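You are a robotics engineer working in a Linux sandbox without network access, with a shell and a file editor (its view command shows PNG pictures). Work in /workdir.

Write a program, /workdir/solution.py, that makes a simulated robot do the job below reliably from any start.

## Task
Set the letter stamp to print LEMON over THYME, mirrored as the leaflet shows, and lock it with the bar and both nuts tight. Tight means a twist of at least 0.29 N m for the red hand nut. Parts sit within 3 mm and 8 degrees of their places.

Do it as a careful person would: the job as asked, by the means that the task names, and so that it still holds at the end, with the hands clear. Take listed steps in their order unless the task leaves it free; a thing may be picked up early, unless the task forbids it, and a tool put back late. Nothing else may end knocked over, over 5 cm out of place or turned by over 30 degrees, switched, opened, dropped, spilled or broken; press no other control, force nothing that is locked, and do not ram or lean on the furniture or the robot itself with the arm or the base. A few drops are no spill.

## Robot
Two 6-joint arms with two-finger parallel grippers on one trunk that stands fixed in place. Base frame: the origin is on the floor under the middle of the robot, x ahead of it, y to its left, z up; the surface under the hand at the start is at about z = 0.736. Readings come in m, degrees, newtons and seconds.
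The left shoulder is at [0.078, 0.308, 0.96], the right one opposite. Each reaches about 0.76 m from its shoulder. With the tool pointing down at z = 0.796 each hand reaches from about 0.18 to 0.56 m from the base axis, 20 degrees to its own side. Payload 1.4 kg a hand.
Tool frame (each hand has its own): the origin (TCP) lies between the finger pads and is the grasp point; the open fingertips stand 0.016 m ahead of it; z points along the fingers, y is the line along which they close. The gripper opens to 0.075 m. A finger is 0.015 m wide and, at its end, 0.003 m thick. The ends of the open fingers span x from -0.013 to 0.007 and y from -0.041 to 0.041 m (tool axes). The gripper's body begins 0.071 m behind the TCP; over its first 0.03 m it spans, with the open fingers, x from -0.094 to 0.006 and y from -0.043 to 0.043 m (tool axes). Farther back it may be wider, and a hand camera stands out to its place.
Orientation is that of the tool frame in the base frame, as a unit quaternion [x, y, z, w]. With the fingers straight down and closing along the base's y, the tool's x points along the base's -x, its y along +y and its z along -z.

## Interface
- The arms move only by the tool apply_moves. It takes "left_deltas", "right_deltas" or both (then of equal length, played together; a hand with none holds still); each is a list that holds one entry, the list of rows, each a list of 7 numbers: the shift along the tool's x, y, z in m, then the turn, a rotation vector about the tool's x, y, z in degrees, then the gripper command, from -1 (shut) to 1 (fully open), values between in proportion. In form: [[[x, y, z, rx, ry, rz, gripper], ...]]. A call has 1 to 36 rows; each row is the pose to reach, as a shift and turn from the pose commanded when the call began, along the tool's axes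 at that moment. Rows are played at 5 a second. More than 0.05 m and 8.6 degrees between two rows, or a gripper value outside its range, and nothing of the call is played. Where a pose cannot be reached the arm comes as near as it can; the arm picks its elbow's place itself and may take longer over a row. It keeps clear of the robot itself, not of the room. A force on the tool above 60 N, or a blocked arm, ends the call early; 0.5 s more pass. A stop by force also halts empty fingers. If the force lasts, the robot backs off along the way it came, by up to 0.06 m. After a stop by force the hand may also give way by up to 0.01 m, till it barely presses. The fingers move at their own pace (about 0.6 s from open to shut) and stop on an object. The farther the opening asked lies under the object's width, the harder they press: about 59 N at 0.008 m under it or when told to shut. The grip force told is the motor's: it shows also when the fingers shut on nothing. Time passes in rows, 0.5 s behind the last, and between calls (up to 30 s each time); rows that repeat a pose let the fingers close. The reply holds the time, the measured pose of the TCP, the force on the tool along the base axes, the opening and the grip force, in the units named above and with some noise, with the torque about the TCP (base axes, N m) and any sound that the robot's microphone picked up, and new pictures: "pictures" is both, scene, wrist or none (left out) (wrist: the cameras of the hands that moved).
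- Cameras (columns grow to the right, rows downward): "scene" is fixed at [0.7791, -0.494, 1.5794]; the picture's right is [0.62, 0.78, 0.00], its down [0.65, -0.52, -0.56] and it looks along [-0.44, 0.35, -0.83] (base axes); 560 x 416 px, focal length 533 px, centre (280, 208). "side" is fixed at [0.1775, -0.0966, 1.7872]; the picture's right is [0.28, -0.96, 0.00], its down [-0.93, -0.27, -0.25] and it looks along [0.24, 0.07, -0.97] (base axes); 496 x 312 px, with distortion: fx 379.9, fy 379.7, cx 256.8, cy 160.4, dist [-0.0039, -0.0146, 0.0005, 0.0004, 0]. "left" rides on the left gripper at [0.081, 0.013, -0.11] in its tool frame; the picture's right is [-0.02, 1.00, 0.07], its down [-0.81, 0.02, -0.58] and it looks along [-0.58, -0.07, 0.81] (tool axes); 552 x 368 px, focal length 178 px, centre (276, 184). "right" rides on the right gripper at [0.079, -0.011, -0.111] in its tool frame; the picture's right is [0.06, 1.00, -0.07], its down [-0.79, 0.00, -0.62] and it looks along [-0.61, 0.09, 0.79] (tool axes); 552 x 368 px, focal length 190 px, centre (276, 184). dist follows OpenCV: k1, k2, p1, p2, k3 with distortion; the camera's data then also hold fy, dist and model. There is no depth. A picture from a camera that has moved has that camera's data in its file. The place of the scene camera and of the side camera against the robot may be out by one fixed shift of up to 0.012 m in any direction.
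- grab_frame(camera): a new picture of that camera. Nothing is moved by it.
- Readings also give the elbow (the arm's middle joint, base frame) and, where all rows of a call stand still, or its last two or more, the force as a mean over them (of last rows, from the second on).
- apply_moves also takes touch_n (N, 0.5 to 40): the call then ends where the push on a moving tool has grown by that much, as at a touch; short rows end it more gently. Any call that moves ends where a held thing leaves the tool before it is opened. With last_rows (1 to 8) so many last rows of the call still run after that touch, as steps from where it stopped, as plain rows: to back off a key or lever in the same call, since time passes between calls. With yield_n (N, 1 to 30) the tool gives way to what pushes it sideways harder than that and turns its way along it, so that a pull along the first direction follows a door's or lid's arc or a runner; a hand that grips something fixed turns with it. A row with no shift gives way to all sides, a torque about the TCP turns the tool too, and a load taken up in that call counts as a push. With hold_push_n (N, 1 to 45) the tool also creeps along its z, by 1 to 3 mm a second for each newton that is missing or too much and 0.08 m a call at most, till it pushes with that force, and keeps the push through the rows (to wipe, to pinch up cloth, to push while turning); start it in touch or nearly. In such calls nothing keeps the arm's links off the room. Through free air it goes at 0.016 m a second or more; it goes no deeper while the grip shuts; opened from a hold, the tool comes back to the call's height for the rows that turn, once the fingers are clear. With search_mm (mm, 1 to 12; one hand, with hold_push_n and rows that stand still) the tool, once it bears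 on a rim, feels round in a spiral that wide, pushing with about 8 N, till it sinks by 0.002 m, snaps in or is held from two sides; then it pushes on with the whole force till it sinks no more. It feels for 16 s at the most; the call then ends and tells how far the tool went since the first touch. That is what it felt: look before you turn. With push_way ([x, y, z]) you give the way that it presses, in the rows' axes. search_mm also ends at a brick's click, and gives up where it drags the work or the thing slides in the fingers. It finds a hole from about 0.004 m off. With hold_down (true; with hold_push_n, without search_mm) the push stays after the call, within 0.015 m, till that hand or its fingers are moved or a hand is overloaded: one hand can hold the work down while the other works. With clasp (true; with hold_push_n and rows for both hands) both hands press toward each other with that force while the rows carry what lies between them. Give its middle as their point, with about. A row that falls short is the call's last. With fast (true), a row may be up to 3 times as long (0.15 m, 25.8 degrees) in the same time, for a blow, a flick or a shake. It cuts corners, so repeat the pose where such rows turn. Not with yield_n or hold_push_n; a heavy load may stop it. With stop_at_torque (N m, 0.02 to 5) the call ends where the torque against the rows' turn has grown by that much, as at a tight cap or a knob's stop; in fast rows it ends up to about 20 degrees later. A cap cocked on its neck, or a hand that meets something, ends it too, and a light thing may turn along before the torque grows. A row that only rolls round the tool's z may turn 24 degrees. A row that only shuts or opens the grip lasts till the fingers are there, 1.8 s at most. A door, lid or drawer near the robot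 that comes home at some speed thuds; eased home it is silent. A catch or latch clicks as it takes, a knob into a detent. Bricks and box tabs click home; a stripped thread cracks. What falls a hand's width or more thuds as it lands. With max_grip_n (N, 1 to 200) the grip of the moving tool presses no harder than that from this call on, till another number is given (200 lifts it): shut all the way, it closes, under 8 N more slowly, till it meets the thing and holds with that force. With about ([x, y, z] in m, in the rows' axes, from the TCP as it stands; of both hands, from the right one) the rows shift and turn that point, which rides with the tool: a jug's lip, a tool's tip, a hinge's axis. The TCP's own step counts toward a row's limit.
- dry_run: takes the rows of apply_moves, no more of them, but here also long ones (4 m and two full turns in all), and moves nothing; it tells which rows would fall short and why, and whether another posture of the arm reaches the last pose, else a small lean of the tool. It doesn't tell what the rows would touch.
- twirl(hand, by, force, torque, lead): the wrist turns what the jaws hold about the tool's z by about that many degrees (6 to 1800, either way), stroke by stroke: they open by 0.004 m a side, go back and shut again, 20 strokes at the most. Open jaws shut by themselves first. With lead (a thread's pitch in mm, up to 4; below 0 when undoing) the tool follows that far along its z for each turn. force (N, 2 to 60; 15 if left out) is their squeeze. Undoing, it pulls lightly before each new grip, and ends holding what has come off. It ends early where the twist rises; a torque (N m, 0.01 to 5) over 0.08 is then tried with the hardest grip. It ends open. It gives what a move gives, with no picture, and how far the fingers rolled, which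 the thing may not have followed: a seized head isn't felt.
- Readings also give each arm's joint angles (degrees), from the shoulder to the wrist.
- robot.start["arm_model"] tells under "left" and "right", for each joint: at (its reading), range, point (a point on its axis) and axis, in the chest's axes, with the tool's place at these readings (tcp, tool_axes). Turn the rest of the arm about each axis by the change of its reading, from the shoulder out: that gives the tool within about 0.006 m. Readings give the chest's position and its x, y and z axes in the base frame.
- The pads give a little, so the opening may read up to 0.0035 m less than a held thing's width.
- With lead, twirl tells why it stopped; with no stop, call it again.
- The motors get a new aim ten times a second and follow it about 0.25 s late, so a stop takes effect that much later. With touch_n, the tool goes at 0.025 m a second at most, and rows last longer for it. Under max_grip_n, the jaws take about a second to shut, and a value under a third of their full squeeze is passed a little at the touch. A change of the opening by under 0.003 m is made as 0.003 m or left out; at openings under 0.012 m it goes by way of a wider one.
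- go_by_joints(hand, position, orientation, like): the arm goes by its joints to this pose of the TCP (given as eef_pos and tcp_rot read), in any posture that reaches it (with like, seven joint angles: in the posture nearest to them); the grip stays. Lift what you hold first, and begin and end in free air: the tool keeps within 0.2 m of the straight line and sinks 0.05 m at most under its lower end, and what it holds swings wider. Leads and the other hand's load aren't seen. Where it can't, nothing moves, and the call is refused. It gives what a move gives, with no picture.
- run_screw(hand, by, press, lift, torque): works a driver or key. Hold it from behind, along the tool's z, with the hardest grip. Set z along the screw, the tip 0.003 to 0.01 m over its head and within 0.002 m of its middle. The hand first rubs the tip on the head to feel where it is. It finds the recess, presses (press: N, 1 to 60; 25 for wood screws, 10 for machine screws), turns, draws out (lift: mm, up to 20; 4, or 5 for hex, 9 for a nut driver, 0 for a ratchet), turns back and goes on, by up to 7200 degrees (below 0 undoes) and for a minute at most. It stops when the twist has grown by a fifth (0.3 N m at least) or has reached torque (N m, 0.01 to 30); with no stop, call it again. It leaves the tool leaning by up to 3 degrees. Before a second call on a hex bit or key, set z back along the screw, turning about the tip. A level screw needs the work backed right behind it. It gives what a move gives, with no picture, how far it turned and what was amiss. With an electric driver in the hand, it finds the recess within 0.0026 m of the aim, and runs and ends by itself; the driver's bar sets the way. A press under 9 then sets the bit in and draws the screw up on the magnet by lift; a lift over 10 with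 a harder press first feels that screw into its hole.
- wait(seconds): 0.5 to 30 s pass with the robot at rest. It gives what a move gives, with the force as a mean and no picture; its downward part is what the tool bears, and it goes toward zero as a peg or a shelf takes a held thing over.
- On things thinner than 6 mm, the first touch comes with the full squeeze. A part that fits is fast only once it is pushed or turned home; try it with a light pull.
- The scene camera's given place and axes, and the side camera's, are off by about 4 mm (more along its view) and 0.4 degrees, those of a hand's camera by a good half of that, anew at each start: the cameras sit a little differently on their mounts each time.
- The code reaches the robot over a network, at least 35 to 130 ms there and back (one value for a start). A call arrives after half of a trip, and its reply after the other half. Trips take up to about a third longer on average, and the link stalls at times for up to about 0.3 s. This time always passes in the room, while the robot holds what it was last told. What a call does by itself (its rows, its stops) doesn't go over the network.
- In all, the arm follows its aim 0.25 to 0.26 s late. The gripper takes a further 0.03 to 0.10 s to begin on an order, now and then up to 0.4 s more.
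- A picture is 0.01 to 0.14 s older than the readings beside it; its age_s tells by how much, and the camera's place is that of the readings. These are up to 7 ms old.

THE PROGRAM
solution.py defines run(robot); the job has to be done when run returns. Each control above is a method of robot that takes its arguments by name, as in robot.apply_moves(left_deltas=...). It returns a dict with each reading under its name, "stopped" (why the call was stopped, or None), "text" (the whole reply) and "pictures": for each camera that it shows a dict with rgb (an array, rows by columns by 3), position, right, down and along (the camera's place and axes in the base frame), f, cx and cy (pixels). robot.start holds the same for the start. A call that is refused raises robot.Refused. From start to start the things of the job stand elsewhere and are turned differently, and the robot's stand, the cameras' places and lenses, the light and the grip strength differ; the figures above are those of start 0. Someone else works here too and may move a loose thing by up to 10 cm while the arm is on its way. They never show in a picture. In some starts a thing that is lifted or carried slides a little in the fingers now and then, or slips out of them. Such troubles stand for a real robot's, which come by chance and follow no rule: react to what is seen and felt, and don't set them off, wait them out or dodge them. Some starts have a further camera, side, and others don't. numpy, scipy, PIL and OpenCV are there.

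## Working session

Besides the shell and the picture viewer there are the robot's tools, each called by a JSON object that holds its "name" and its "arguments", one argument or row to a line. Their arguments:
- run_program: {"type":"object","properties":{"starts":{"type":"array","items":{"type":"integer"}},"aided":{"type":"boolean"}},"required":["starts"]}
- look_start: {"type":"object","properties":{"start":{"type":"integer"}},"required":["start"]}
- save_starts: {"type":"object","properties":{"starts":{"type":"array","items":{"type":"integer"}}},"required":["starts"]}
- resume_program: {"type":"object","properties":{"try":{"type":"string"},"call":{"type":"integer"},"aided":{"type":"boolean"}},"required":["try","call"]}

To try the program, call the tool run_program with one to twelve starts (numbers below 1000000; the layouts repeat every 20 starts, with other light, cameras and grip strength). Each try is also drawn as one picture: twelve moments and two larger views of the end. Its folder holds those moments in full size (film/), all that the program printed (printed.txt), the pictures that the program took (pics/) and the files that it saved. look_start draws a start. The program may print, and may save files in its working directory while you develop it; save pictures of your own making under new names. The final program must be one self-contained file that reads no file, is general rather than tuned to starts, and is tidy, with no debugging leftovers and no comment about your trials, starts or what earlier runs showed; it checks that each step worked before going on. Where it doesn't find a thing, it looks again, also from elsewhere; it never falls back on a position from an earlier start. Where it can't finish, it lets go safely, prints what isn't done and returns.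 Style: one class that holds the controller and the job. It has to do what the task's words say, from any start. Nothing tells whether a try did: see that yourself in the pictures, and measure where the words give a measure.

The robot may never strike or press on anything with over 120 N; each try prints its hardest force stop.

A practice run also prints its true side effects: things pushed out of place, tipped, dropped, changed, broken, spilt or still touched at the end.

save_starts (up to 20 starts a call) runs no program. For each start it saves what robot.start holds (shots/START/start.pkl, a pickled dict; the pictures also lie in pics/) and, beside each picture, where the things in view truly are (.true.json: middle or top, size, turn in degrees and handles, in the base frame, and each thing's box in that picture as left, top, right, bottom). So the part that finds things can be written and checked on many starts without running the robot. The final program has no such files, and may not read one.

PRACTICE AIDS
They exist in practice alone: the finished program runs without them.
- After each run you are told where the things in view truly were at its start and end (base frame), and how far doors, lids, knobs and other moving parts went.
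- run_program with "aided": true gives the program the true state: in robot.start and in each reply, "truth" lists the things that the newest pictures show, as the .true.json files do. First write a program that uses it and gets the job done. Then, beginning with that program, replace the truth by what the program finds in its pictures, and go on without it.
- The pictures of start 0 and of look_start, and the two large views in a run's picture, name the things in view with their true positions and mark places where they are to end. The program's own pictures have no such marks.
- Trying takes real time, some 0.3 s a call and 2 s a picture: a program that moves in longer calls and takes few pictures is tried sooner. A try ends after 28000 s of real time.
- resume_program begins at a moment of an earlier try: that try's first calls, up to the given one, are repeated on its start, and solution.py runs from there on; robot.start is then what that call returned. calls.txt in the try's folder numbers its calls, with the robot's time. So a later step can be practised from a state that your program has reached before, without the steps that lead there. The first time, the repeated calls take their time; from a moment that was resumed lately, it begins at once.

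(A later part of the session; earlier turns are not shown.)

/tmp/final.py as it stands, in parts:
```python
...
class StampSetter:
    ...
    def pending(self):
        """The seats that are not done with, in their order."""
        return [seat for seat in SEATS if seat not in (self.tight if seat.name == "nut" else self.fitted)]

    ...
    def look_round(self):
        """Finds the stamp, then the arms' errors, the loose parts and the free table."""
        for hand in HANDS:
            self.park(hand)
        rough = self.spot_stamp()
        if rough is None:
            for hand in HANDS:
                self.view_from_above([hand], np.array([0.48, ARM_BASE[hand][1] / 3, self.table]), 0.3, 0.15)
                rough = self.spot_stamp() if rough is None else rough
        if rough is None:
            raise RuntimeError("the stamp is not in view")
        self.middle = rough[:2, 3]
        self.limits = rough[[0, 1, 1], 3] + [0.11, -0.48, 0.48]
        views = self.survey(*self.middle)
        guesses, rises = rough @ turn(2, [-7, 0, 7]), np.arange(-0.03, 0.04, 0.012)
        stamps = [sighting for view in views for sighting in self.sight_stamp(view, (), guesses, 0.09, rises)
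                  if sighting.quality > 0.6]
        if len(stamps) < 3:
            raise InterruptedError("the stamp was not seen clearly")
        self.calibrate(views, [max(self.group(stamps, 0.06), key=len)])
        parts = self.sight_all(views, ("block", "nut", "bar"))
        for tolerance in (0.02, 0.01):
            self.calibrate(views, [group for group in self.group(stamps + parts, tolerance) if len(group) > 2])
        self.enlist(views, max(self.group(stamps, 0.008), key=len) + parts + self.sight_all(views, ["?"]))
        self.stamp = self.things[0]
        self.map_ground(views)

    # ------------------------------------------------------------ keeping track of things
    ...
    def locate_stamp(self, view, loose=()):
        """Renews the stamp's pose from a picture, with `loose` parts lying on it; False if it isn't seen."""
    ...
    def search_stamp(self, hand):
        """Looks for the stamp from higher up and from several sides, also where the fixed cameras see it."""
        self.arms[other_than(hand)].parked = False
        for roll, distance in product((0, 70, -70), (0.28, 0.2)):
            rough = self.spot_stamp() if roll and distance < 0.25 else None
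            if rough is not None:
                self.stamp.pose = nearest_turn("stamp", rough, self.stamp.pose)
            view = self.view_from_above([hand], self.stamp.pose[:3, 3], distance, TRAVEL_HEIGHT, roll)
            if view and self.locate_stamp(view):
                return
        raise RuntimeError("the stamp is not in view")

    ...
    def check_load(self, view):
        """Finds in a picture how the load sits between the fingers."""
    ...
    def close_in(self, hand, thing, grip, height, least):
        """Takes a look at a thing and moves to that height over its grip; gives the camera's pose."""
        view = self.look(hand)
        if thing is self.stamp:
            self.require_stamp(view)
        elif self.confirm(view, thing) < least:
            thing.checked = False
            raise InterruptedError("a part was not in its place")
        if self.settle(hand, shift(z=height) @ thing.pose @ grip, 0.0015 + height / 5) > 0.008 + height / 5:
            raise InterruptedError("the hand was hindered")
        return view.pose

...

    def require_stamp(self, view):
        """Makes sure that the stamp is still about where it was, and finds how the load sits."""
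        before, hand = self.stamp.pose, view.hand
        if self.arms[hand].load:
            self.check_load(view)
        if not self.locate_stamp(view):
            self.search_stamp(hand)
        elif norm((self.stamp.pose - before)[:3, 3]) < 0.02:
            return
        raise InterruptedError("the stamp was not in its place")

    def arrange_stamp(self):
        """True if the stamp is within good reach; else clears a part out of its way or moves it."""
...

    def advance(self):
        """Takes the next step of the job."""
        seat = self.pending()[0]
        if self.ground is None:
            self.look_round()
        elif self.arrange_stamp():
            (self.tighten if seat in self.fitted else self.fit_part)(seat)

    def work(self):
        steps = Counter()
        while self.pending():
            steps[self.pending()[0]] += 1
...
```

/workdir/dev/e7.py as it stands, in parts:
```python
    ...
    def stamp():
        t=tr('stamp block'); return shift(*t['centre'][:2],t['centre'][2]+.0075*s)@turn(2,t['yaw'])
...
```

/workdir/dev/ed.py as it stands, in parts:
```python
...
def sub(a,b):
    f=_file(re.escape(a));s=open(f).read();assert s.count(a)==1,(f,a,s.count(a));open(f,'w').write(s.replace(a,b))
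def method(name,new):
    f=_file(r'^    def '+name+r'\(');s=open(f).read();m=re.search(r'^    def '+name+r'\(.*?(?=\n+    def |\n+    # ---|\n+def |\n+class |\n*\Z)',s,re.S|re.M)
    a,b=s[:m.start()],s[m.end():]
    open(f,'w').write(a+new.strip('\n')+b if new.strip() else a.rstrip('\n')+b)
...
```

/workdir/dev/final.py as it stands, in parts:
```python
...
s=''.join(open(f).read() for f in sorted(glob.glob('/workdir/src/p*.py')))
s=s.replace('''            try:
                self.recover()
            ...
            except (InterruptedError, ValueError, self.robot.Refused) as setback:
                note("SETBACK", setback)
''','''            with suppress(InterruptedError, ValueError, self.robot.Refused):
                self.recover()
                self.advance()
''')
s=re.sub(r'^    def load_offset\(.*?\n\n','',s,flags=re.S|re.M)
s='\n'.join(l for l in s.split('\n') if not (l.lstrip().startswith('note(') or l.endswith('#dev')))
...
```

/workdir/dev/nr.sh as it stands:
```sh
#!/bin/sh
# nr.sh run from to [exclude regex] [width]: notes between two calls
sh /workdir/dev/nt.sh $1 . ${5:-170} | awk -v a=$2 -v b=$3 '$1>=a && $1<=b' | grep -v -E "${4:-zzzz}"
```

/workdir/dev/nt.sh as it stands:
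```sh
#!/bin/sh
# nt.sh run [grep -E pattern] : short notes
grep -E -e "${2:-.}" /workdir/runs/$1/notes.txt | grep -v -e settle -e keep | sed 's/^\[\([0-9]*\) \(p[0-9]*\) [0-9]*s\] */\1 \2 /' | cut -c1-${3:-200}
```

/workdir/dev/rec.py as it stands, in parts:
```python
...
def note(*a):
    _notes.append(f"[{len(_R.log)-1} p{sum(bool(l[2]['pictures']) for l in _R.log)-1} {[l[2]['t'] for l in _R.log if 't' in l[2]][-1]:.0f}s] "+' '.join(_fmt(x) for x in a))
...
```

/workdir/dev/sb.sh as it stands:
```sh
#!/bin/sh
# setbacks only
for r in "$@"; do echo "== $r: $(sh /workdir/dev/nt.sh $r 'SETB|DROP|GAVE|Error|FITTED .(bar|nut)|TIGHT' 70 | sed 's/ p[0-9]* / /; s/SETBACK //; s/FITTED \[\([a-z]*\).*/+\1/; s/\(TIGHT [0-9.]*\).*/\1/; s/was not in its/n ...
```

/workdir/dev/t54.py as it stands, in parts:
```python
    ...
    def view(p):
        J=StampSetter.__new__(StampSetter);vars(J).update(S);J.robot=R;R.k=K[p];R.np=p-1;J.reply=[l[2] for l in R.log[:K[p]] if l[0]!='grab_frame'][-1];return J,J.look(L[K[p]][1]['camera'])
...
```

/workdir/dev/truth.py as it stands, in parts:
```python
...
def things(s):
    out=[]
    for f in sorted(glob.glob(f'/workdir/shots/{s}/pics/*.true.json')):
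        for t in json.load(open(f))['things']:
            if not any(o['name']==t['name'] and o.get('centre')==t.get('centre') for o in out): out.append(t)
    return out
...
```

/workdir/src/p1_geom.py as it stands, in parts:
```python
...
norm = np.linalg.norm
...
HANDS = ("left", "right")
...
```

```bash
cd /workdir && cat > /tmp/e.py <<'E'
exec(open('/workdir/dev/ed.py').read())
sub('''            if view and self.locate_stamp(view):
                return
        raise RuntimeError("the stamp is not in view")''','''            if view and self.locate_stamp(view):
                return True
        return False''')
method('require_stamp','''
    def require_stamp(self, view):
        """Makes sure that the stamp is still about where it was, and finds how the load sits."""
        before = self.stamp.pose
        if self.arms[view.hand].load:
            self.check_load(view)
        seen = self.locate_stamp(view)
        if not seen and not self.search_stamp([view.hand]):
            raise RuntimeError("the stamp is not in view")
        if not seen or norm((self.stamp.pose - before)[:3, 3]) > 0.02:
            raise InterruptedError("the stamp was not in its place")
''')
method('advance','''
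    def advance(self):
        """Takes the next step of the job."""
        seat = self.pending()[0]
        if self.ground is None:
            self.look_round()
        if not self.stamp.checked:
            self.search_stamp(HANDS)
        if self.arrange_stamp():
            (self.tighten if seat in self.fitted else self.fit_part)(seat)
''')
sub('''                note("SETBACK", setback)
''','''                note("SETBACK", setback)
                if self.stamp:
                    self.stamp.checked = False
''')
sub('''        self.stamp = self.things[0]
''','''        self.stamp = self.things[0]
        self.stamp.checked = True
''')
s=open('/workdir/dev/final.py').read()
a=s.index("s=s.replace('''");b=s.index("s=re.sub(r'^    def load_offset")
open('/workdir/dev/final.py','w').write(s[:a]+"s=s.replace(' as setback:',':')\n"+s[b:])
E
python /tmp/e.py; python dev/final.py /tmp/f.py; sh dev/mk.sh; grep -n "^def shift" -A8 src/p1_geom.py; grep -h "nut offsets" runs/049*/notes.txt | cut -c1-120
```

```text
lines 2211 undefined {'reason'} unused {'__init__', '_'}
attrs never read {None}
long 0
2320 solution.py
31:def shift(x=0.0, y=0.0, z=0.0):
32-    """Shift as a 4x4 pose; arrays give an array of poses."""
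33-    offset = np.stack(np.broadcast_arrays(x, y, z), -1)
34-    pose = np.tile(np.eye(4), offset.shape[:-1] + (1, 1))
35-    pose[..., :3, 3] = offset
36-    return pose
37-
38-
39-def from_vector(vector):
[674 p180 1094s]   nut offsets [[5.7 -2.6] [-1.3 -0.62] [4 -0.96]]
[821 p198 1380s]   nut offsets [[1.6 0.26] [0.46 -2.1] [2 -2.1]]
[651 p176 1014s]   nut offsets [[5.1 -1.3] [-0.85 -0.09] [2.9 -4.1]]
[825 p200 1336s]   nut offsets [[0.88 -0.96] [0.58 -2.4] [1.2 -1.7]]
[675 p181 1097s]   nut offsets [[2.9 -0.86] [-1.4 0.09] [2 0.8]]
[817 p199 1388s]   nut offsets [[1.4 3.4] [0.76 -1.1] [1.7 -0.6]]
[699 p186 1157s]   nut offsets [[0.73 2.2] [0.43 -1.5] [2.7 -1.5]]
[878 p206 1520s]   nut offsets [[3.1 -1.2] [-0.46 0.37] [1.4 -1]]
[726 p194 1226s]   nut offsets [[0.87 4.8] [1.9 -3.2] [0.27 1.6]]
[888 p213 1554s]   nut offsets [[3.4 -0.16] [-1.5 0.34] [1.5 -1.3]]
[779 p208 1246s]   nut offsets [[2 0.3] [0.28 -0.73] [-0.32 1.3]]
[967 p232 1620s]   nut offsets [[0.73 3.5] [0.54 -0.95] [2.2 -1.3]]
[677 p182 1144s]   nut offsets [[3.4 0.57] [-1 -0.54] [1.3 -0.84]]
[851 p202 1489s]   nut offsets [[2.6 1.8] [1.7 -1.9] [5 -1.3]]
[723 p189 1224s]   nut offsets [[2.9 1.1] [0.61 -2.6] [3.5 -0.38]]
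[912 p213 1595s]   nut offsets [[1.6 1.3] [-0 -0.64] [-1.3 1.1]]
[850 p220 1437s]   nut offsets [[0.97 0.37] [0.73 -2.6] [2 -1.6]]
[1055 p248 1839s]   nut offsets [[2.1 -0.03] [0.04 -0.18] [1.3 -2.9]]
[597 p165 983s]   nut offsets [[2.5 -0.17] [-1.4 -0.09] [1 0.21]]
[771 p189 1342s]   nut offsets [[0.26 0.24] [0.64 -1.9] [1.5 -1.8]]
[760 p202 1254s]   nut offsets [[-2.8 -7] [-0.09 1.5] [1.3 -8.4]]
[933 p227 1587s]   nut offsets [[-1.5 -0.11] [-0.84 -1.7] [-1.4 -0.93]]
```

{"name": "run_program", "arguments": {
  "starts": [368,420,422,427,428,430,431,433,435,436,438,439]
}}

```text
start 368: the program ran to its end; ended at 1382 s after 848 calls; force stops 0; side effects: the hand isn't clear of ls block; picture: runs/052_start368/film.png
truly, at the start (base frame, m): letter stamp block middle [0.498, -0.089, 0.764], turned -81.0 degrees; letter l block middle [0.58, -0.216, 0.755], turned 131.0 degrees; letter e block middle [0.383, -0.356, 0.755], turned 160.0 degrees; letter m block middle [0.41, -0.019, 0.755], turned -153.0 degrees; letter o block middle [0.637, 0.232, 0.755], turned 2.0 degrees; letter n block middle [0.334, 0.033, 0.755], turned -86.0 degrees; letter t block middle [0.612, -0.182, 0.755], turned 26.0 degrees; letter h block middle [0.35, -0.24, 0.755], turned 47.0 degrees; letter y block middle [0.431, 0.246, 0.759], turned 107.0 degrees; letter m block middle [0.6, -0.073, 0.755], turned -138.0 degrees; letter e block middle [0.54, -0.424, 0.759], turned 54.0 degrees; brass lock bar middle [0.402, -0.136, 0.742], turned -101.0 degrees; red hand nut middle [0.326, -0.132, 0.745], turned -38.0 degrees; red hand nut middle [0.469, -0.229, 0.745], turned 126.0 degrees; letter a block middle [0.474, 0.122, 0.759], turned -92.0 degrees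; short type mat middle [0.562, -0.355, 0.74], turned -95.0 degrees
truly, at the end (base frame, m): letter stamp block middle [0.39, -0.098, 0.764], turned -82.0 degrees; letter l block middle [0.367, -0.066, 0.78], turned 98.0 degrees; letter e block middle [0.413, -0.129, 0.78], turned 98.0 degrees; letter m block middle [0.41, -0.112, 0.78], turned 98.0 degrees; letter o block middle [0.375, -0.117, 0.78], turned 98.0 degrees; letter n block middle [0.377, -0.134, 0.78], turned 98.0 degrees; letter t block middle [0.402, -0.061, 0.78], turned 98.0 degrees; letter h block middle [0.405, -0.078, 0.78], turned -82.0 degrees; letter y block middle [0.407, -0.095, 0.78], turned 99.0 degrees; letter m block middle [0.372, -0.1, 0.78], turned 98.0 degrees; letter e block middle [0.37, -0.083, 0.78], turned 98.0 degrees; brass lock bar middle [0.39, -0.097, 0.776], turned -82.0 degrees; red hand nut middle [0.326, -0.132, 0.745], turned -38.0 degrees; red hand nut middle [0.379, -0.024, 0.786], turned -137.0 degrees; letter a block middle [0.474, 0.122, 0.759], turned -92.0 degrees; short type mat middle [0.562, -0.355, 0.74], turned -95.0 degrees
Not done, as there were too many setbacks: nut

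start 420: the program ran to its end; ended at 1597 s after 862 calls; force stops 0; side effects: none; picture: runs/052_start420/film.png
truly, at the start (base frame, m): letter stamp block middle [0.448, -0.168, 0.759], turned 13.0 degrees; letter l block middle [0.328, -0.05, 0.752], turned 63.0 degrees; letter e block middle [0.446, 0.005, 0.752], turned -38.0 degrees; letter m block middle [0.471, -0.073, 0.752], turned 161.0 degrees; letter o block middle [0.52, -0.031, 0.752], turned 110.0 degrees; letter n block middle [0.423, 0.264, 0.756], turned 131.0 degrees; letter t block middle [0.41, -0.036, 0.752], turned -160.0 degrees; letter h block middle [0.328, 0.016, 0.752], turned -36.0 degrees; letter y block middle [0.556, 0.106, 0.752], turned -44.0 degrees; letter m block middle [0.509, -0.432, 0.752], turned -114.0 degrees; letter e block middle [0.339, -0.328, 0.752], turned 88.0 degrees; brass lock bar middle [0.266, -0.101, 0.74], turned -86.0 degrees; red hand nut middle [0.418, 0.339, 0.742], turned 141.0 degrees; red hand nut middle [0.277, -0.267, 0.742], turned 25.0 degrees; letter a block middle [0.41, 0.135, 0.756], turned -95.0 degrees; short type mat middle [0.446, -0.315, 0.738], turned -90.0 degrees
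truly, at the end (base frame, m): letter stamp block middle [0.352, -0.116, 0.759], turned -77.0 degrees; letter l block middle [0.374, -0.142, 0.774], turned -77.0 degrees; letter e block middle [0.371, -0.127, 0.774], turned -77.0 degrees; letter m block middle [0.367, -0.112, 0.774], turned -77.0 degrees; letter o block middle [0.363, -0.097, 0.774], turned -77.0 degrees; letter n block middle [0.36, -0.082, 0.774], turned -77.0 degrees; letter t block middle [0.344, -0.149, 0.774], turned -77.0 degrees; letter h block middle [0.34, -0.135, 0.774], turned -77.0 degrees; letter y block middle [0.337, -0.12, 0.774], turned -77.0 degrees; letter m block middle [0.333, -0.105, 0.774], turned -77.0 degrees; letter e block middle [0.33, -0.09, 0.774], turned -77.0 degrees; brass lock bar middle [0.352, -0.115, 0.77], turned -77.0 degrees; red hand nut middle [0.337, -0.051, 0.779], turned -167.0 degrees; red hand nut middle [0.367, -0.181, 0.779], turned 83.0 degrees; short type mat middle [0.446, -0.315, 0.738], turned -90.0 degrees; letter a block middle [0.41, 0.135, 0.756], turned -95.0 degrees

start 422: the program ran to its end; ended at 1867 s after 1055 calls; force stops 0; side effects: none; picture: runs/052_start422/film.png
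truly, at the start (base frame, m): letter stamp block middle [0.585, 0.149, 0.764], turned -6.0 degrees; letter l block middle [0.513, 0.426, 0.76], turned -175.0 degrees; letter e block middle [0.356, 0.027, 0.756], turned -157.0 degrees; letter m block middle [0.431, 0.156, 0.756], turned -175.0 degrees; letter o block middle [0.676, 0.04, 0.756], turned 33.0 degrees; letter n block middle [0.424, 0.32, 0.756], turned 90.0 degrees; letter t block middle [0.431, -0.17, 0.756], turned -169.0 degrees; letter h block middle [0.473, 0.504, 0.756], turned 138.0 degrees; letter y block middle [0.628, 0.431, 0.76], turned 80.0 degrees; letter m block middle [0.59, -0.004, 0.756], turned -26.0 degrees; letter e block middle [0.391, 0.123, 0.756], turned 8.0 degrees; brass lock bar middle [0.436, 0.014, 0.744], turned -92.0 degrees; red hand nut middle [0.446, 0.199, 0.746], turned 159.0 degrees; red hand nut middle [0.508, -0.299, 0.746], turned -107.0 degrees; letter a block middle [0.531, 0.314, 0.76], turned -97.0 degrees; long type mat middle [0.567, 0.338, 0.742], turned -92.0 degrees
truly, at the end (base frame, m): letter stamp block middle [0.443, 0.068, 0.764], turned 69.0 degrees; letter l block middle [0.438, 0.104, 0.78], turned 69.0 degrees; letter e block middle [0.432, 0.089, 0.78], turned 69.0 degrees; letter m block middle [0.426, 0.074, 0.78], turned 68.0 degrees; letter o block middle [0.42, 0.058, 0.78], turned 68.0 degrees; letter n block middle [0.415, 0.043, 0.78], turned -112.0 degrees; letter t block middle [0.47, 0.093, 0.78], turned 69.0 degrees; letter h block middle [0.464, 0.077, 0.78], turned -111.0 degrees; letter y block middle [0.458, 0.062, 0.78], turned 69.0 degrees; letter m block middle [0.452, 0.046, 0.78], turned 69.0 degrees; letter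 e block middle [0.447, 0.031, 0.78], turned 69.0 degrees; brass lock bar middle [0.443, 0.067, 0.776], turned 69.0 degrees; red hand nut middle [0.469, 0.135, 0.786], turned 79.0 degrees; red hand nut middle [0.416, 0.001, 0.786], turned -37.0 degrees; letter a block middle [0.531, 0.314, 0.76], turned -97.0 degrees; long type mat middle [0.567, 0.338, 0.742], turned -92.0 degrees

start 427: the program ran to its end; ended at 1803 s after 1038 calls; force stops 0; side effects: none; picture: runs/052_start427/film.png
truly, at the start (base frame, m): letter stamp block middle [0.522, -0.1, 0.755], turned -95.0 degrees; letter l block middle [0.562, 0.038, 0.747], turned 25.0 degrees; letter e block middle [0.415, -0.222, 0.751], turned 135.0 degrees; letter m block middle [0.416, -0.091, 0.747], turned -145.0 degrees; letter o block middle [0.402, 0.144, 0.747], turned -105.0 degrees; letter n block middle [0.425, 0.072, 0.747], turned 95.0 degrees; letter t block middle [0.593, 0.004, 0.747], turned -5.0 degrees; letter h block middle [0.424, -0.054, 0.747], turned 62.0 degrees; letter y block middle [0.32, -0.196, 0.747], turned -11.0 degrees; letter m block middle [0.349, 0.14, 0.747], turned -87.0 degrees; letter e block middle [0.514, -0.327, 0.751], turned -125.0 degrees; brass lock bar middle [0.373, -0.005, 0.734], turned -88.0 degrees; red hand nut middle [0.365, 0.312, 0.737], turned -125.0 degrees; red hand nut middle [0.577, -0.212, 0.737], turned -30.0 degrees; letter a block middle [0.503, 0.161, 0.751], turned -98.0 degrees; long type mat middle [0.54, 0.185, 0.732], turned -93.0 degrees
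truly, at the end (base frame, m): letter stamp block middle [0.451, -0.054, 0.755], turned -84.0 degrees; letter l block middle [0.431, -0.024, 0.771], turned 96.0 degrees; letter e block middle [0.471, -0.085, 0.771], turned 96.0 degrees; letter m block middle [0.469, -0.069, 0.771], turned 96.0 degrees; letter o block middle [0.436, -0.073, 0.771], turned -84.0 degrees; letter n block middle [0.438, -0.089, 0.771], turned 96.0 degrees; letter t block middle [0.465, -0.02, 0.771], turned 96.0 degrees; letter h block middle [0.466, -0.036, 0.771], turned 96.0 degrees; letter y block middle [0.467, -0.053, 0.771], turned 96.0 degrees; letter m block middle [0.434, -0.057, 0.771], turned 96.0 degrees; letter e block middle [0.433, -0.04, 0.771], turned 96.0 degrees; brass lock bar middle [0.451, -0.055, 0.766], turned -84.0 degrees; red hand nut middle [0.459, -0.126, 0.776], turned 113.0 degrees; red hand nut middle [0.443, 0.017, 0.776], turned -127.0 degrees; short type mat middle [0.415, -0.293, 0.732], turned -58.0 degrees; letter a block middle [0.503, 0.161, 0.751], turned -98.0 degrees

start 428: the program ran to its end; ended at 1676 s after 928 calls; force stops 0; side effects: none; picture: runs/052_start428/film.png
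truly, at the start (base frame, m): letter stamp block middle [0.498, -0.089, 0.764], turned -81.0 degrees; letter l block middle [0.58, -0.216, 0.755], turned 131.0 degrees; letter e block middle [0.383, -0.356, 0.755], turned 160.0 degrees; letter m block middle [0.41, -0.019, 0.755], turned -153.0 degrees; letter o block middle [0.637, 0.232, 0.755], turned 2.0 degrees; letter n block middle [0.334, 0.033, 0.755], turned -86.0 degrees; letter t block middle [0.612, -0.182, 0.755], turned 26.0 degrees; letter h block middle [0.35, -0.24, 0.755], turned 47.0 degrees; letter y block middle [0.431, 0.246, 0.759], turned 107.0 degrees; letter m block middle [0.6, -0.073, 0.755], turned -138.0 degrees; letter e block middle [0.54, -0.424, 0.759], turned 54.0 degrees; brass lock bar middle [0.402, -0.136, 0.742], turned -101.0 degrees; red hand nut middle [0.326, -0.132, 0.745], turned -38.0 degrees; red hand nut middle [0.469, -0.229, 0.745], turned 126.0 degrees; short type mat middle [0.562, -0.355, 0.74], turned -95.0 degrees; letter a block middle [0.474, 0.122, 0.759], turned -92.0 degrees
truly, at the end (base frame, m): letter stamp block middle [0.391, -0.094, 0.764], turned -83.0 degrees; letter l block middle [0.37, -0.062, 0.78], turned 96.0 degrees; letter e block middle [0.371, -0.08, 0.78], turned 96.0 degrees; letter m block middle [0.373, -0.096, 0.78], turned 96.0 degrees; letter o block middle [0.375, -0.113, 0.78], turned 96.0 degrees; letter n block middle [0.377, -0.13, 0.78], turned 96.0 degrees; letter t block middle [0.405, -0.058, 0.78], turned 96.0 degrees; letter h block middle [0.407, -0.075, 0.78], turned -83.0 degrees; letter y block middle [0.409, -0.092, 0.78], turned 97.0 degrees; letter m block middle [0.411, -0.109, 0.78], turned 97.0 degrees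; letter e block middle [0.413, -0.126, 0.78], turned 97.0 degrees; brass lock bar middle [0.392, -0.094, 0.775], turned -83.0 degrees; red hand nut middle [0.4, -0.168, 0.786], turned 84.0 degrees; red hand nut middle [0.383, -0.02, 0.786], turned -137.0 degrees; short type mat middle [0.562, -0.355, 0.74], turned -95.0 degrees; letter a block middle [0.474, 0.122, 0.759], turned -92.0 degrees

start 430: the program ran to its end; ended at 1644 s after 898 calls; force stops 0; side effects: none; picture: runs/052_start430/film.png
truly, at the start (base frame, m): letter stamp block middle [0.463, -0.113, 0.766], turned -171.0 degrees; letter l block middle [0.298, -0.069, 0.758], turned -124.0 degrees; letter e block middle [0.338, -0.262, 0.758], turned -7.0 degrees; letter m block middle [0.297, -0.191, 0.758], turned 76.0 degrees; letter o block middle [0.502, -0.019, 0.758], turned 86.0 degrees; letter n block middle [0.281, 0.099, 0.758], turned -37.0 degrees; letter t block middle [0.282, 0.151, 0.758], turned -94.0 degrees; letter h block middle [0.551, 0.001, 0.758], turned -55.0 degrees; letter y block middle [0.402, -0.021, 0.758], turned -175.0 degrees; letter m block middle [0.546, 0.122, 0.758], turned -121.0 degrees; letter e block middle [0.286, -0.135, 0.758], turned -174.0 degrees; brass lock bar middle [0.322, 0.064, 0.746], turned -96.0 degrees; red hand nut middle [0.454, 0.048, 0.749], turned 124.0 degrees; red hand nut middle [0.451, -0.389, 0.749], turned 24.0 degrees; letter a block middle [0.406, 0.185, 0.762], turned -92.0 degrees; long type mat middle [0.44, 0.212, 0.744], turned -87.0 degrees
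truly, at the end (base frame, m): letter stamp block middle [0.412, -0.062, 0.766], turned 104.0 degrees; letter l block middle [0.436, -0.089, 0.782], turned -76.0 degrees; letter e block middle [0.432, -0.073, 0.782], turned -76.0 degrees; letter m block middle [0.392, -0.05, 0.782], turned -76.0 degrees; letter o block middle [0.424, -0.042, 0.782], turned 104.0 degrees; letter n block middle [0.421, -0.027, 0.782], turned -76.0 degrees; letter t block middle [0.403, -0.097, 0.782], turned -76.0 degrees; letter h block middle [0.4, -0.081, 0.782], turned -76.0 degrees; letter y block middle [0.396, -0.066, 0.782], turned -76.0 degrees; letter m block middle [0.428, -0.058, 0.782], turned -76.0 degrees; letter e block middle [0.388, -0.034, 0.782], turned -76.0 degrees; brass lock bar middle [0.412, -0.062, 0.777], turned 104.0 degrees; red hand nut middle [0.429, -0.13, 0.788], turned 173.0 degrees; red hand nut middle [0.395, 0.006, 0.788], turned -171.0 degrees; letter a block middle [0.406, 0.185, 0.762], turned -92.0 degrees; letter r block middle [0.473, 0.239, 0.762], turned -85.0 degrees

start 431: the program ran to its end; ended at 1832 s after 1065 calls; force stops 0; side effects: none; picture: runs/052_start431/film.png
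truly, at the start (base frame, m): letter stamp block middle [0.462, -0.186, 0.767], turned 139.0 degrees; letter l block middle [0.343, -0.402, 0.759], turned -63.0 degrees; letter e block middle [0.474, -0.553, 0.759], turned 70.0 degrees; letter m block middle [0.618, -0.069, 0.759], turned 156.0 degrees; letter o block middle [0.555, 0.161, 0.763], turned -127.0 degrees; letter n block middle [0.316, 0.176, 0.759], turned 18.0 degrees; letter t block middle [0.525, 0.011, 0.763], turned -120.0 degrees; letter h block middle [0.334, -0.229, 0.759], turned -170.0 degrees; letter y block middle [0.577, -0.114, 0.759], turned 26.0 degrees; letter m block middle [0.702, -0.313, 0.759], turned 93.0 degrees; letter e block middle [0.631, 0.183, 0.759], turned 168.0 degrees; brass lock bar middle [0.323, -0.117, 0.747], turned -87.0 degrees; red hand nut middle [0.366, 0.038, 0.749], turned -56.0 degrees; red hand nut middle [0.585, -0.271, 0.749], turned -151.0 degrees; letter a block middle [0.466, 0.076, 0.763], turned -99.0 degrees; long type mat middle [0.503, 0.099, 0.745], turned -93.0 degrees
truly, at the end (base frame, m): letter stamp block middle [0.398, -0.115, 0.767], turned 96.0 degrees; letter l block middle [0.418, -0.144, 0.782], turned -84.0 degrees; letter e block middle [0.379, -0.086, 0.782], turned -83.0 degrees; letter m block middle [0.414, -0.113, 0.782], turned -84.0 degrees; letter o block middle [0.413, -0.097, 0.782], turned -83.0 degrees; letter n block middle [0.411, -0.082, 0.782], turned -83.0 degrees; letter t block middle [0.386, -0.148, 0.782], turned -83.0 degrees; letter h block middle [0.384, -0.133, 0.782], turned -84.0 degrees; letter y block middle [0.382, -0.117, 0.782], turned -84.0 degrees; letter m block middle [0.381, -0.101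, 0.782], turned -84.0 degrees; letter e block middle [0.416, -0.129, 0.782], turned -83.0 degrees; brass lock bar middle [0.399, -0.115, 0.777], turned -84.0 degrees; red hand nut middle [0.406, -0.183, 0.787], turned -114.0 degrees; red hand nut middle [0.391, -0.047, 0.787], turned 155.0 degrees; short type mat middle [0.477, -0.375, 0.745], turned -93.0 degrees; letter a block middle [0.466, 0.076, 0.763], turned -99.0 degrees

start 433: the program ran to its end; ended at 1818 s after 1045 calls; force stops 0; side effects: none; picture: runs/052_start433/film.png
truly, at the start (base frame, m): letter stamp block middle [0.522, 0.056, 0.762], turned 85.0 degrees; letter l block middle [0.666, 0.403, 0.754], turned 26.0 degrees; letter e block middle [0.404, -0.15, 0.754], turned 20.0 degrees; letter m block middle [0.605, -0.007, 0.754], turned -166.0 degrees; letter o block middle [0.355, 0.064, 0.754], turned -43.0 degrees; letter n block middle [0.433, 0.053, 0.754], turned 86.0 degrees; letter t block middle [0.404, -0.089, 0.754], turned 132.0 degrees; letter h block middle [0.661, 0.303, 0.754], turned 113.0 degrees; letter y block middle [0.668, -0.115, 0.754], turned 149.0 degrees; letter m block middle [0.359, -0.059, 0.754], turned -82.0 degrees; letter e block middle [0.366, 0.344, 0.754], turned -39.0 degrees; brass lock bar middle [0.408, 0.105, 0.741], turned -87.0 degrees; red hand nut middle [0.638, 0.136, 0.743], turned -77.0 degrees; red hand nut middle [0.338, 0.018, 0.743], turned 20.0 degrees; letter a block middle [0.501, 0.275, 0.758], turned -93.0 degrees; long type mat middle [0.535, 0.302, 0.738], turned -88.0 degrees
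truly, at the end (base frame, m): letter stamp block middle [0.454, 0.055, 0.762], turned 63.0 degrees; letter l block middle [0.454, 0.016, 0.779], turned -117.0 degrees; letter e block middle [0.462, 0.032, 0.779], turned -117.0 degrees; letter m block middle [0.47, 0.047, 0.779], turned -117.0 degrees; letter o block middle [0.478, 0.062, 0.779], turned -117.0 degrees; letter n block middle [0.486, 0.078, 0.779], turned 63.0 degrees; letter t block middle [0.422, 0.032, 0.779], turned -117.0 degrees; letter h block middle [0.43, 0.048, 0.779], turned 63.0 degrees; letter y block middle [0.437, 0.063, 0.779], turned -117.0 degrees; letter m block middle [0.445, 0.079, 0.779], turned -117.0 degrees; letter e block middle [0.453, 0.094, 0.779], turned -117.0 degrees; brass lock bar middle [0.454, 0.055, 0.774], turned -117.0 degrees; red hand nut middle [0.488, 0.123, 0.786], turned 152.0 degrees; red hand nut middle [0.42, -0.013, 0.786], turned -78.0 degrees; letter a block middle [0.505, 0.274, 0.758], turned -94.0 degrees; long type mat middle [0.539, 0.3, 0.738], turned -89.0 degrees

start 435: the program ran to its end; ended at 1635 s after 943 calls; force stops 0; side effects: none; picture: runs/052_start435/film.png
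truly, at the start (base frame, m): letter stamp block middle [0.489, -0.044, 0.761], turned 114.0 degrees; letter l block middle [0.399, 0.25, 0.753], turned 168.0 degrees; letter e block middle [0.609, -0.032, 0.753], turned 38.0 degrees; letter m block middle [0.607, -0.186, 0.753], turned -142.0 degrees; letter o block middle [0.553, 0.286, 0.757], turned -105.0 degrees; letter n block middle [0.416, -0.219, 0.753], turned 123.0 degrees; letter t block middle [0.516, 0.233, 0.757], turned 118.0 degrees; letter h block middle [0.397, 0.161, 0.753], turned -153.0 degrees; letter y block middle [0.404, -0.126, 0.753], turned -158.0 degrees; letter m block middle [0.342, -0.11, 0.753], turned -150.0 degrees; letter e block middle [0.361, 0.121, 0.753], turned 11.0 degrees; brass lock bar middle [0.396, 0.05, 0.741], turned -101.0 degrees; red hand nut middle [0.448, 0.258, 0.744], turned 48.0 degrees; red hand nut middle [0.323, -0.385, 0.744], turned 178.0 degrees; letter a block middle [0.54, 0.194, 0.757], turned -110.0 degrees; long type mat middle [0.58, 0.209, 0.74], turned -104.0 degrees
truly, at the end (base frame, m): letter stamp block middle [0.403, 0.011, 0.761], turned 52.0 degrees; letter l block middle [0.41, 0.045, 0.776], turned 52.0 degrees; letter e block middle [0.397, -0.023, 0.776], turned 52.0 degrees; letter m block middle [0.406, -0.011, 0.776], turned 52.0 degrees; letter o block middle [0.381, 0.009, 0.776], turned -129.0 degrees; letter n block middle [0.371, -0.003, 0.776], turned -129.0 degrees; letter t block middle [0.435, 0.025, 0.776], turned 52.0 degrees; letter h block middle [0.426, 0.013, 0.776], turned 52.0 degrees; letter y block middle [0.416, 0.001, 0.776], turned 52.0 degrees; letter m block middle [0.391, 0.021, 0.776], turned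 52.0 degrees; letter e block middle [0.4, 0.033, 0.776], turned 52.0 degrees; brass lock bar middle [0.403, 0.011, 0.772], turned -128.0 degrees; red hand nut middle [0.445, 0.065, 0.782], turned -137.0 degrees; red hand nut middle [0.361, -0.042, 0.782], turned 171.0 degrees; short type mat middle [0.516, -0.285, 0.74], turned -95.0 degrees; letter a block middle [0.54, 0.194, 0.757], turned -110.0 degrees

start 436: the program ran to its end; ended at 1924 s after 1090 calls; force stops 0; side effects: none; picture: runs/052_start436/film.png
truly, at the start (base frame, m): letter stamp block middle [0.461, -0.078, 0.756], turned -1.0 degrees; letter l block middle [0.588, -0.143, 0.748], turned 48.0 degrees; letter e block middle [0.307, -0.372, 0.748], turned 129.0 degrees; letter m block middle [0.596, 0.014, 0.748], turned -140.0 degrees; letter o block middle [0.495, 0.229, 0.752], turned -30.0 degrees; letter n block middle [0.595, 0.086, 0.748], turned -94.0 degrees; letter t block middle [0.307, -0.09, 0.748], turned -149.0 degrees; letter h block middle [0.421, -0.192, 0.748], turned 56.0 degrees; letter y block middle [0.267, -0.288, 0.748], turned -139.0 degrees; letter m block middle [0.653, 0.203, 0.748], turned 13.0 degrees; letter e block middle [0.515, -0.151, 0.748], turned -145.0 degrees; brass lock bar middle [0.337, -0.134, 0.736], turned -88.0 degrees; red hand nut middle [0.364, 0.003, 0.739], turned -83.0 degrees; red hand nut middle [0.413, -0.52, 0.739], turned 171.0 degrees; letter a block middle [0.44, 0.137, 0.752], turned -93.0 degrees; long type mat middle [0.474, 0.164, 0.734], turned -88.0 degrees
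truly, at the end (base frame, m): letter stamp block middle [0.444, -0.064, 0.756], turned -73.0 degrees; letter l block middle [0.469, -0.089, 0.772], turned -74.0 degrees; letter e block middle [0.419, -0.038, 0.772], turned -73.0 degrees; letter m block middle [0.46, -0.059, 0.772], turned -73.0 degrees; letter o block middle [0.455, -0.044, 0.772], turned -74.0 degrees; letter n block middle [0.45, -0.028, 0.772], turned -73.0 degrees; letter t block middle [0.437, -0.099, 0.772], turned -73.0 degrees; letter h block middle [0.433, -0.083, 0.772], turned -73.0 degrees; letter y block middle [0.428, -0.068, 0.772], turned -73.0 degrees; letter m block middle [0.424, -0.053, 0.772], turned -73.0 degrees; letter e block middle [0.464, -0.074, 0.772], turned -73.0 degrees; brass lock bar middle [0.444, -0.063, 0.767], turned 106.0 degrees; red hand nut middle [0.464, -0.131, 0.777], turned -106.0 degrees; red hand nut middle [0.424, 0.003, 0.777], turned -148.0 degrees; short type mat middle [0.461, -0.358, 0.734], turned -93.0 degrees; letter a block middle [0.44, 0.137, 0.752], turned -93.0 degrees

start 438: the program ran to its end; ended at 1650 s after 917 calls; force stops 0; side effects: none; picture: runs/052_start438/film.png
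truly, at the start (base frame, m): letter stamp block middle [0.496, -0.051, 0.756], turned -79.0 degrees; letter l block middle [0.488, 0.337, 0.748], turned 114.0 degrees; letter e block middle [0.393, -0.044, 0.748], turned -168.0 degrees; letter m block middle [0.317, 0.118, 0.748], turned -37.0 degrees; letter o block middle [0.337, -0.044, 0.748], turned -84.0 degrees; letter n block middle [0.594, -0.228, 0.748], turned -139.0 degrees; letter t block middle [0.393, -0.095, 0.748], turned 94.0 degrees; letter h block middle [0.469, -0.179, 0.748], turned -17.0 degrees; letter y block middle [0.641, -0.282, 0.748], turned -165.0 degrees; letter m block middle [0.593, 0.122, 0.748], turned -173.0 degrees; letter e block middle [0.386, 0.01, 0.748], turned -93.0 degrees; brass lock bar middle [0.341, -0.161, 0.736], turned -84.0 degrees; red hand nut middle [0.586, -0.056, 0.739], turned 63.0 degrees; red hand nut middle [0.317, -0.327, 0.739], turned 83.0 degrees; letter a block middle [0.439, 0.147, 0.752], turned -91.0 degrees; long type mat middle [0.472, 0.175, 0.735], turned -85.0 degrees
truly, at the end (base frame, m): letter stamp block middle [0.408, -0.077, 0.756], turned -85.0 degrees; letter l block middle [0.39, -0.048, 0.771], turned 95.0 degrees; letter e block middle [0.427, -0.106, 0.771], turned 94.0 degrees; letter m block middle [0.392, -0.078, 0.771], turned 95.0 degrees; letter o block middle [0.394, -0.093, 0.771], turned 95.0 degrees; letter n block middle [0.395, -0.109, 0.771], turned -85.0 degrees; letter t block middle [0.422, -0.045, 0.771], turned 95.0 degrees; letter h block middle [0.423, -0.06, 0.771], turned -85.0 degrees; letter y block middle [0.424, -0.076, 0.771], turned 95.0 degrees; letter m block middle [0.425, -0.091, 0.771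], turned 95.0 degrees; letter e block middle [0.391, -0.063, 0.771], turned 95.0 degrees; brass lock bar middle [0.408, -0.077, 0.766], turned 95.0 degrees; red hand nut middle [0.403, -0.01, 0.776], turned -132.0 degrees; red hand nut middle [0.414, -0.144, 0.776], turned -147.0 degrees; short type mat middle [0.51, -0.298, 0.735], turned -85.0 degrees; letter a block middle [0.439, 0.147, 0.752], turned -91.0 degrees

start 439: the program ran to its end; ended at 1675 s after 942 calls; force stops 0; side effects: none; picture: runs/052_start439/film.png
truly, at the start (base frame, m): letter stamp block middle [0.42, -0.045, 0.758], turned -110.0 degrees; letter l block middle [0.244, 0.255, 0.75], turned -135.0 degrees; letter e block middle [0.582, 0.084, 0.75], turned 8.0 degrees; letter m block middle [0.548, -0.177, 0.754], turned -18.0 degrees; letter o block middle [0.505, 0.141, 0.754], turned 177.0 degrees; letter n block middle [0.321, 0.064, 0.75], turned 33.0 degrees; letter t block middle [0.617, 0.181, 0.75], turned 86.0 degrees; letter h block middle [0.422, -0.187, 0.754], turned 19.0 degrees; letter y block middle [0.369, 0.136, 0.754], turned 31.0 degrees; letter m block middle [0.319, -0.257, 0.75], turned -167.0 degrees; letter e block middle [0.549, -0.046, 0.75], turned -46.0 degrees; brass lock bar middle [0.294, -0.075, 0.738], turned -97.0 degrees; red hand nut middle [0.514, 0.386, 0.74], turned -161.0 degrees; red hand nut middle [0.484, -0.41, 0.74], turned 134.0 degrees; letter a block middle [0.401, 0.18, 0.754], turned -87.0 degrees; letter r block middle [0.463, 0.24, 0.754], turned -80.0 degrees
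truly, at the end (base frame, m): letter stamp block middle [0.409, -0.069, 0.758], turned -123.0 degrees; letter l block middle [0.413, -0.032, 0.773], turned 57.0 degrees; letter e block middle [0.405, -0.104, 0.773], turned 57.0 degrees; letter m block middle [0.396, -0.06, 0.773], turned 57.0 degrees; letter o block middle [0.387, -0.073, 0.773], turned 57.0 degrees; letter n block middle [0.378, -0.086, 0.773], turned -123.0 degrees; letter t block middle [0.441, -0.051, 0.773], turned 57.0 degrees; letter h block middle [0.432, -0.064, 0.773], turned 57.0 degrees; letter y block middle [0.423, -0.078, 0.773], turned 57.0 degrees; letter m block middle [0.414, -0.091, 0.773], turned 57.0 degrees; letter e block middle [0.404, -0.046, 0.773], turned 57.0 degrees; brass lock bar middle [0.41, -0.069, 0.769], turned -123.0 degrees; red hand nut middle [0.371, -0.127, 0.779], turned -26.0 degrees; red hand nut middle [0.448, -0.01, 0.779], turned 103.0 degrees; letter a block middle [0.401, 0.18, 0.754], turned -87.0 degrees; letter r block middle [0.463, 0.24, 0.754], turned -80.0 degrees
```

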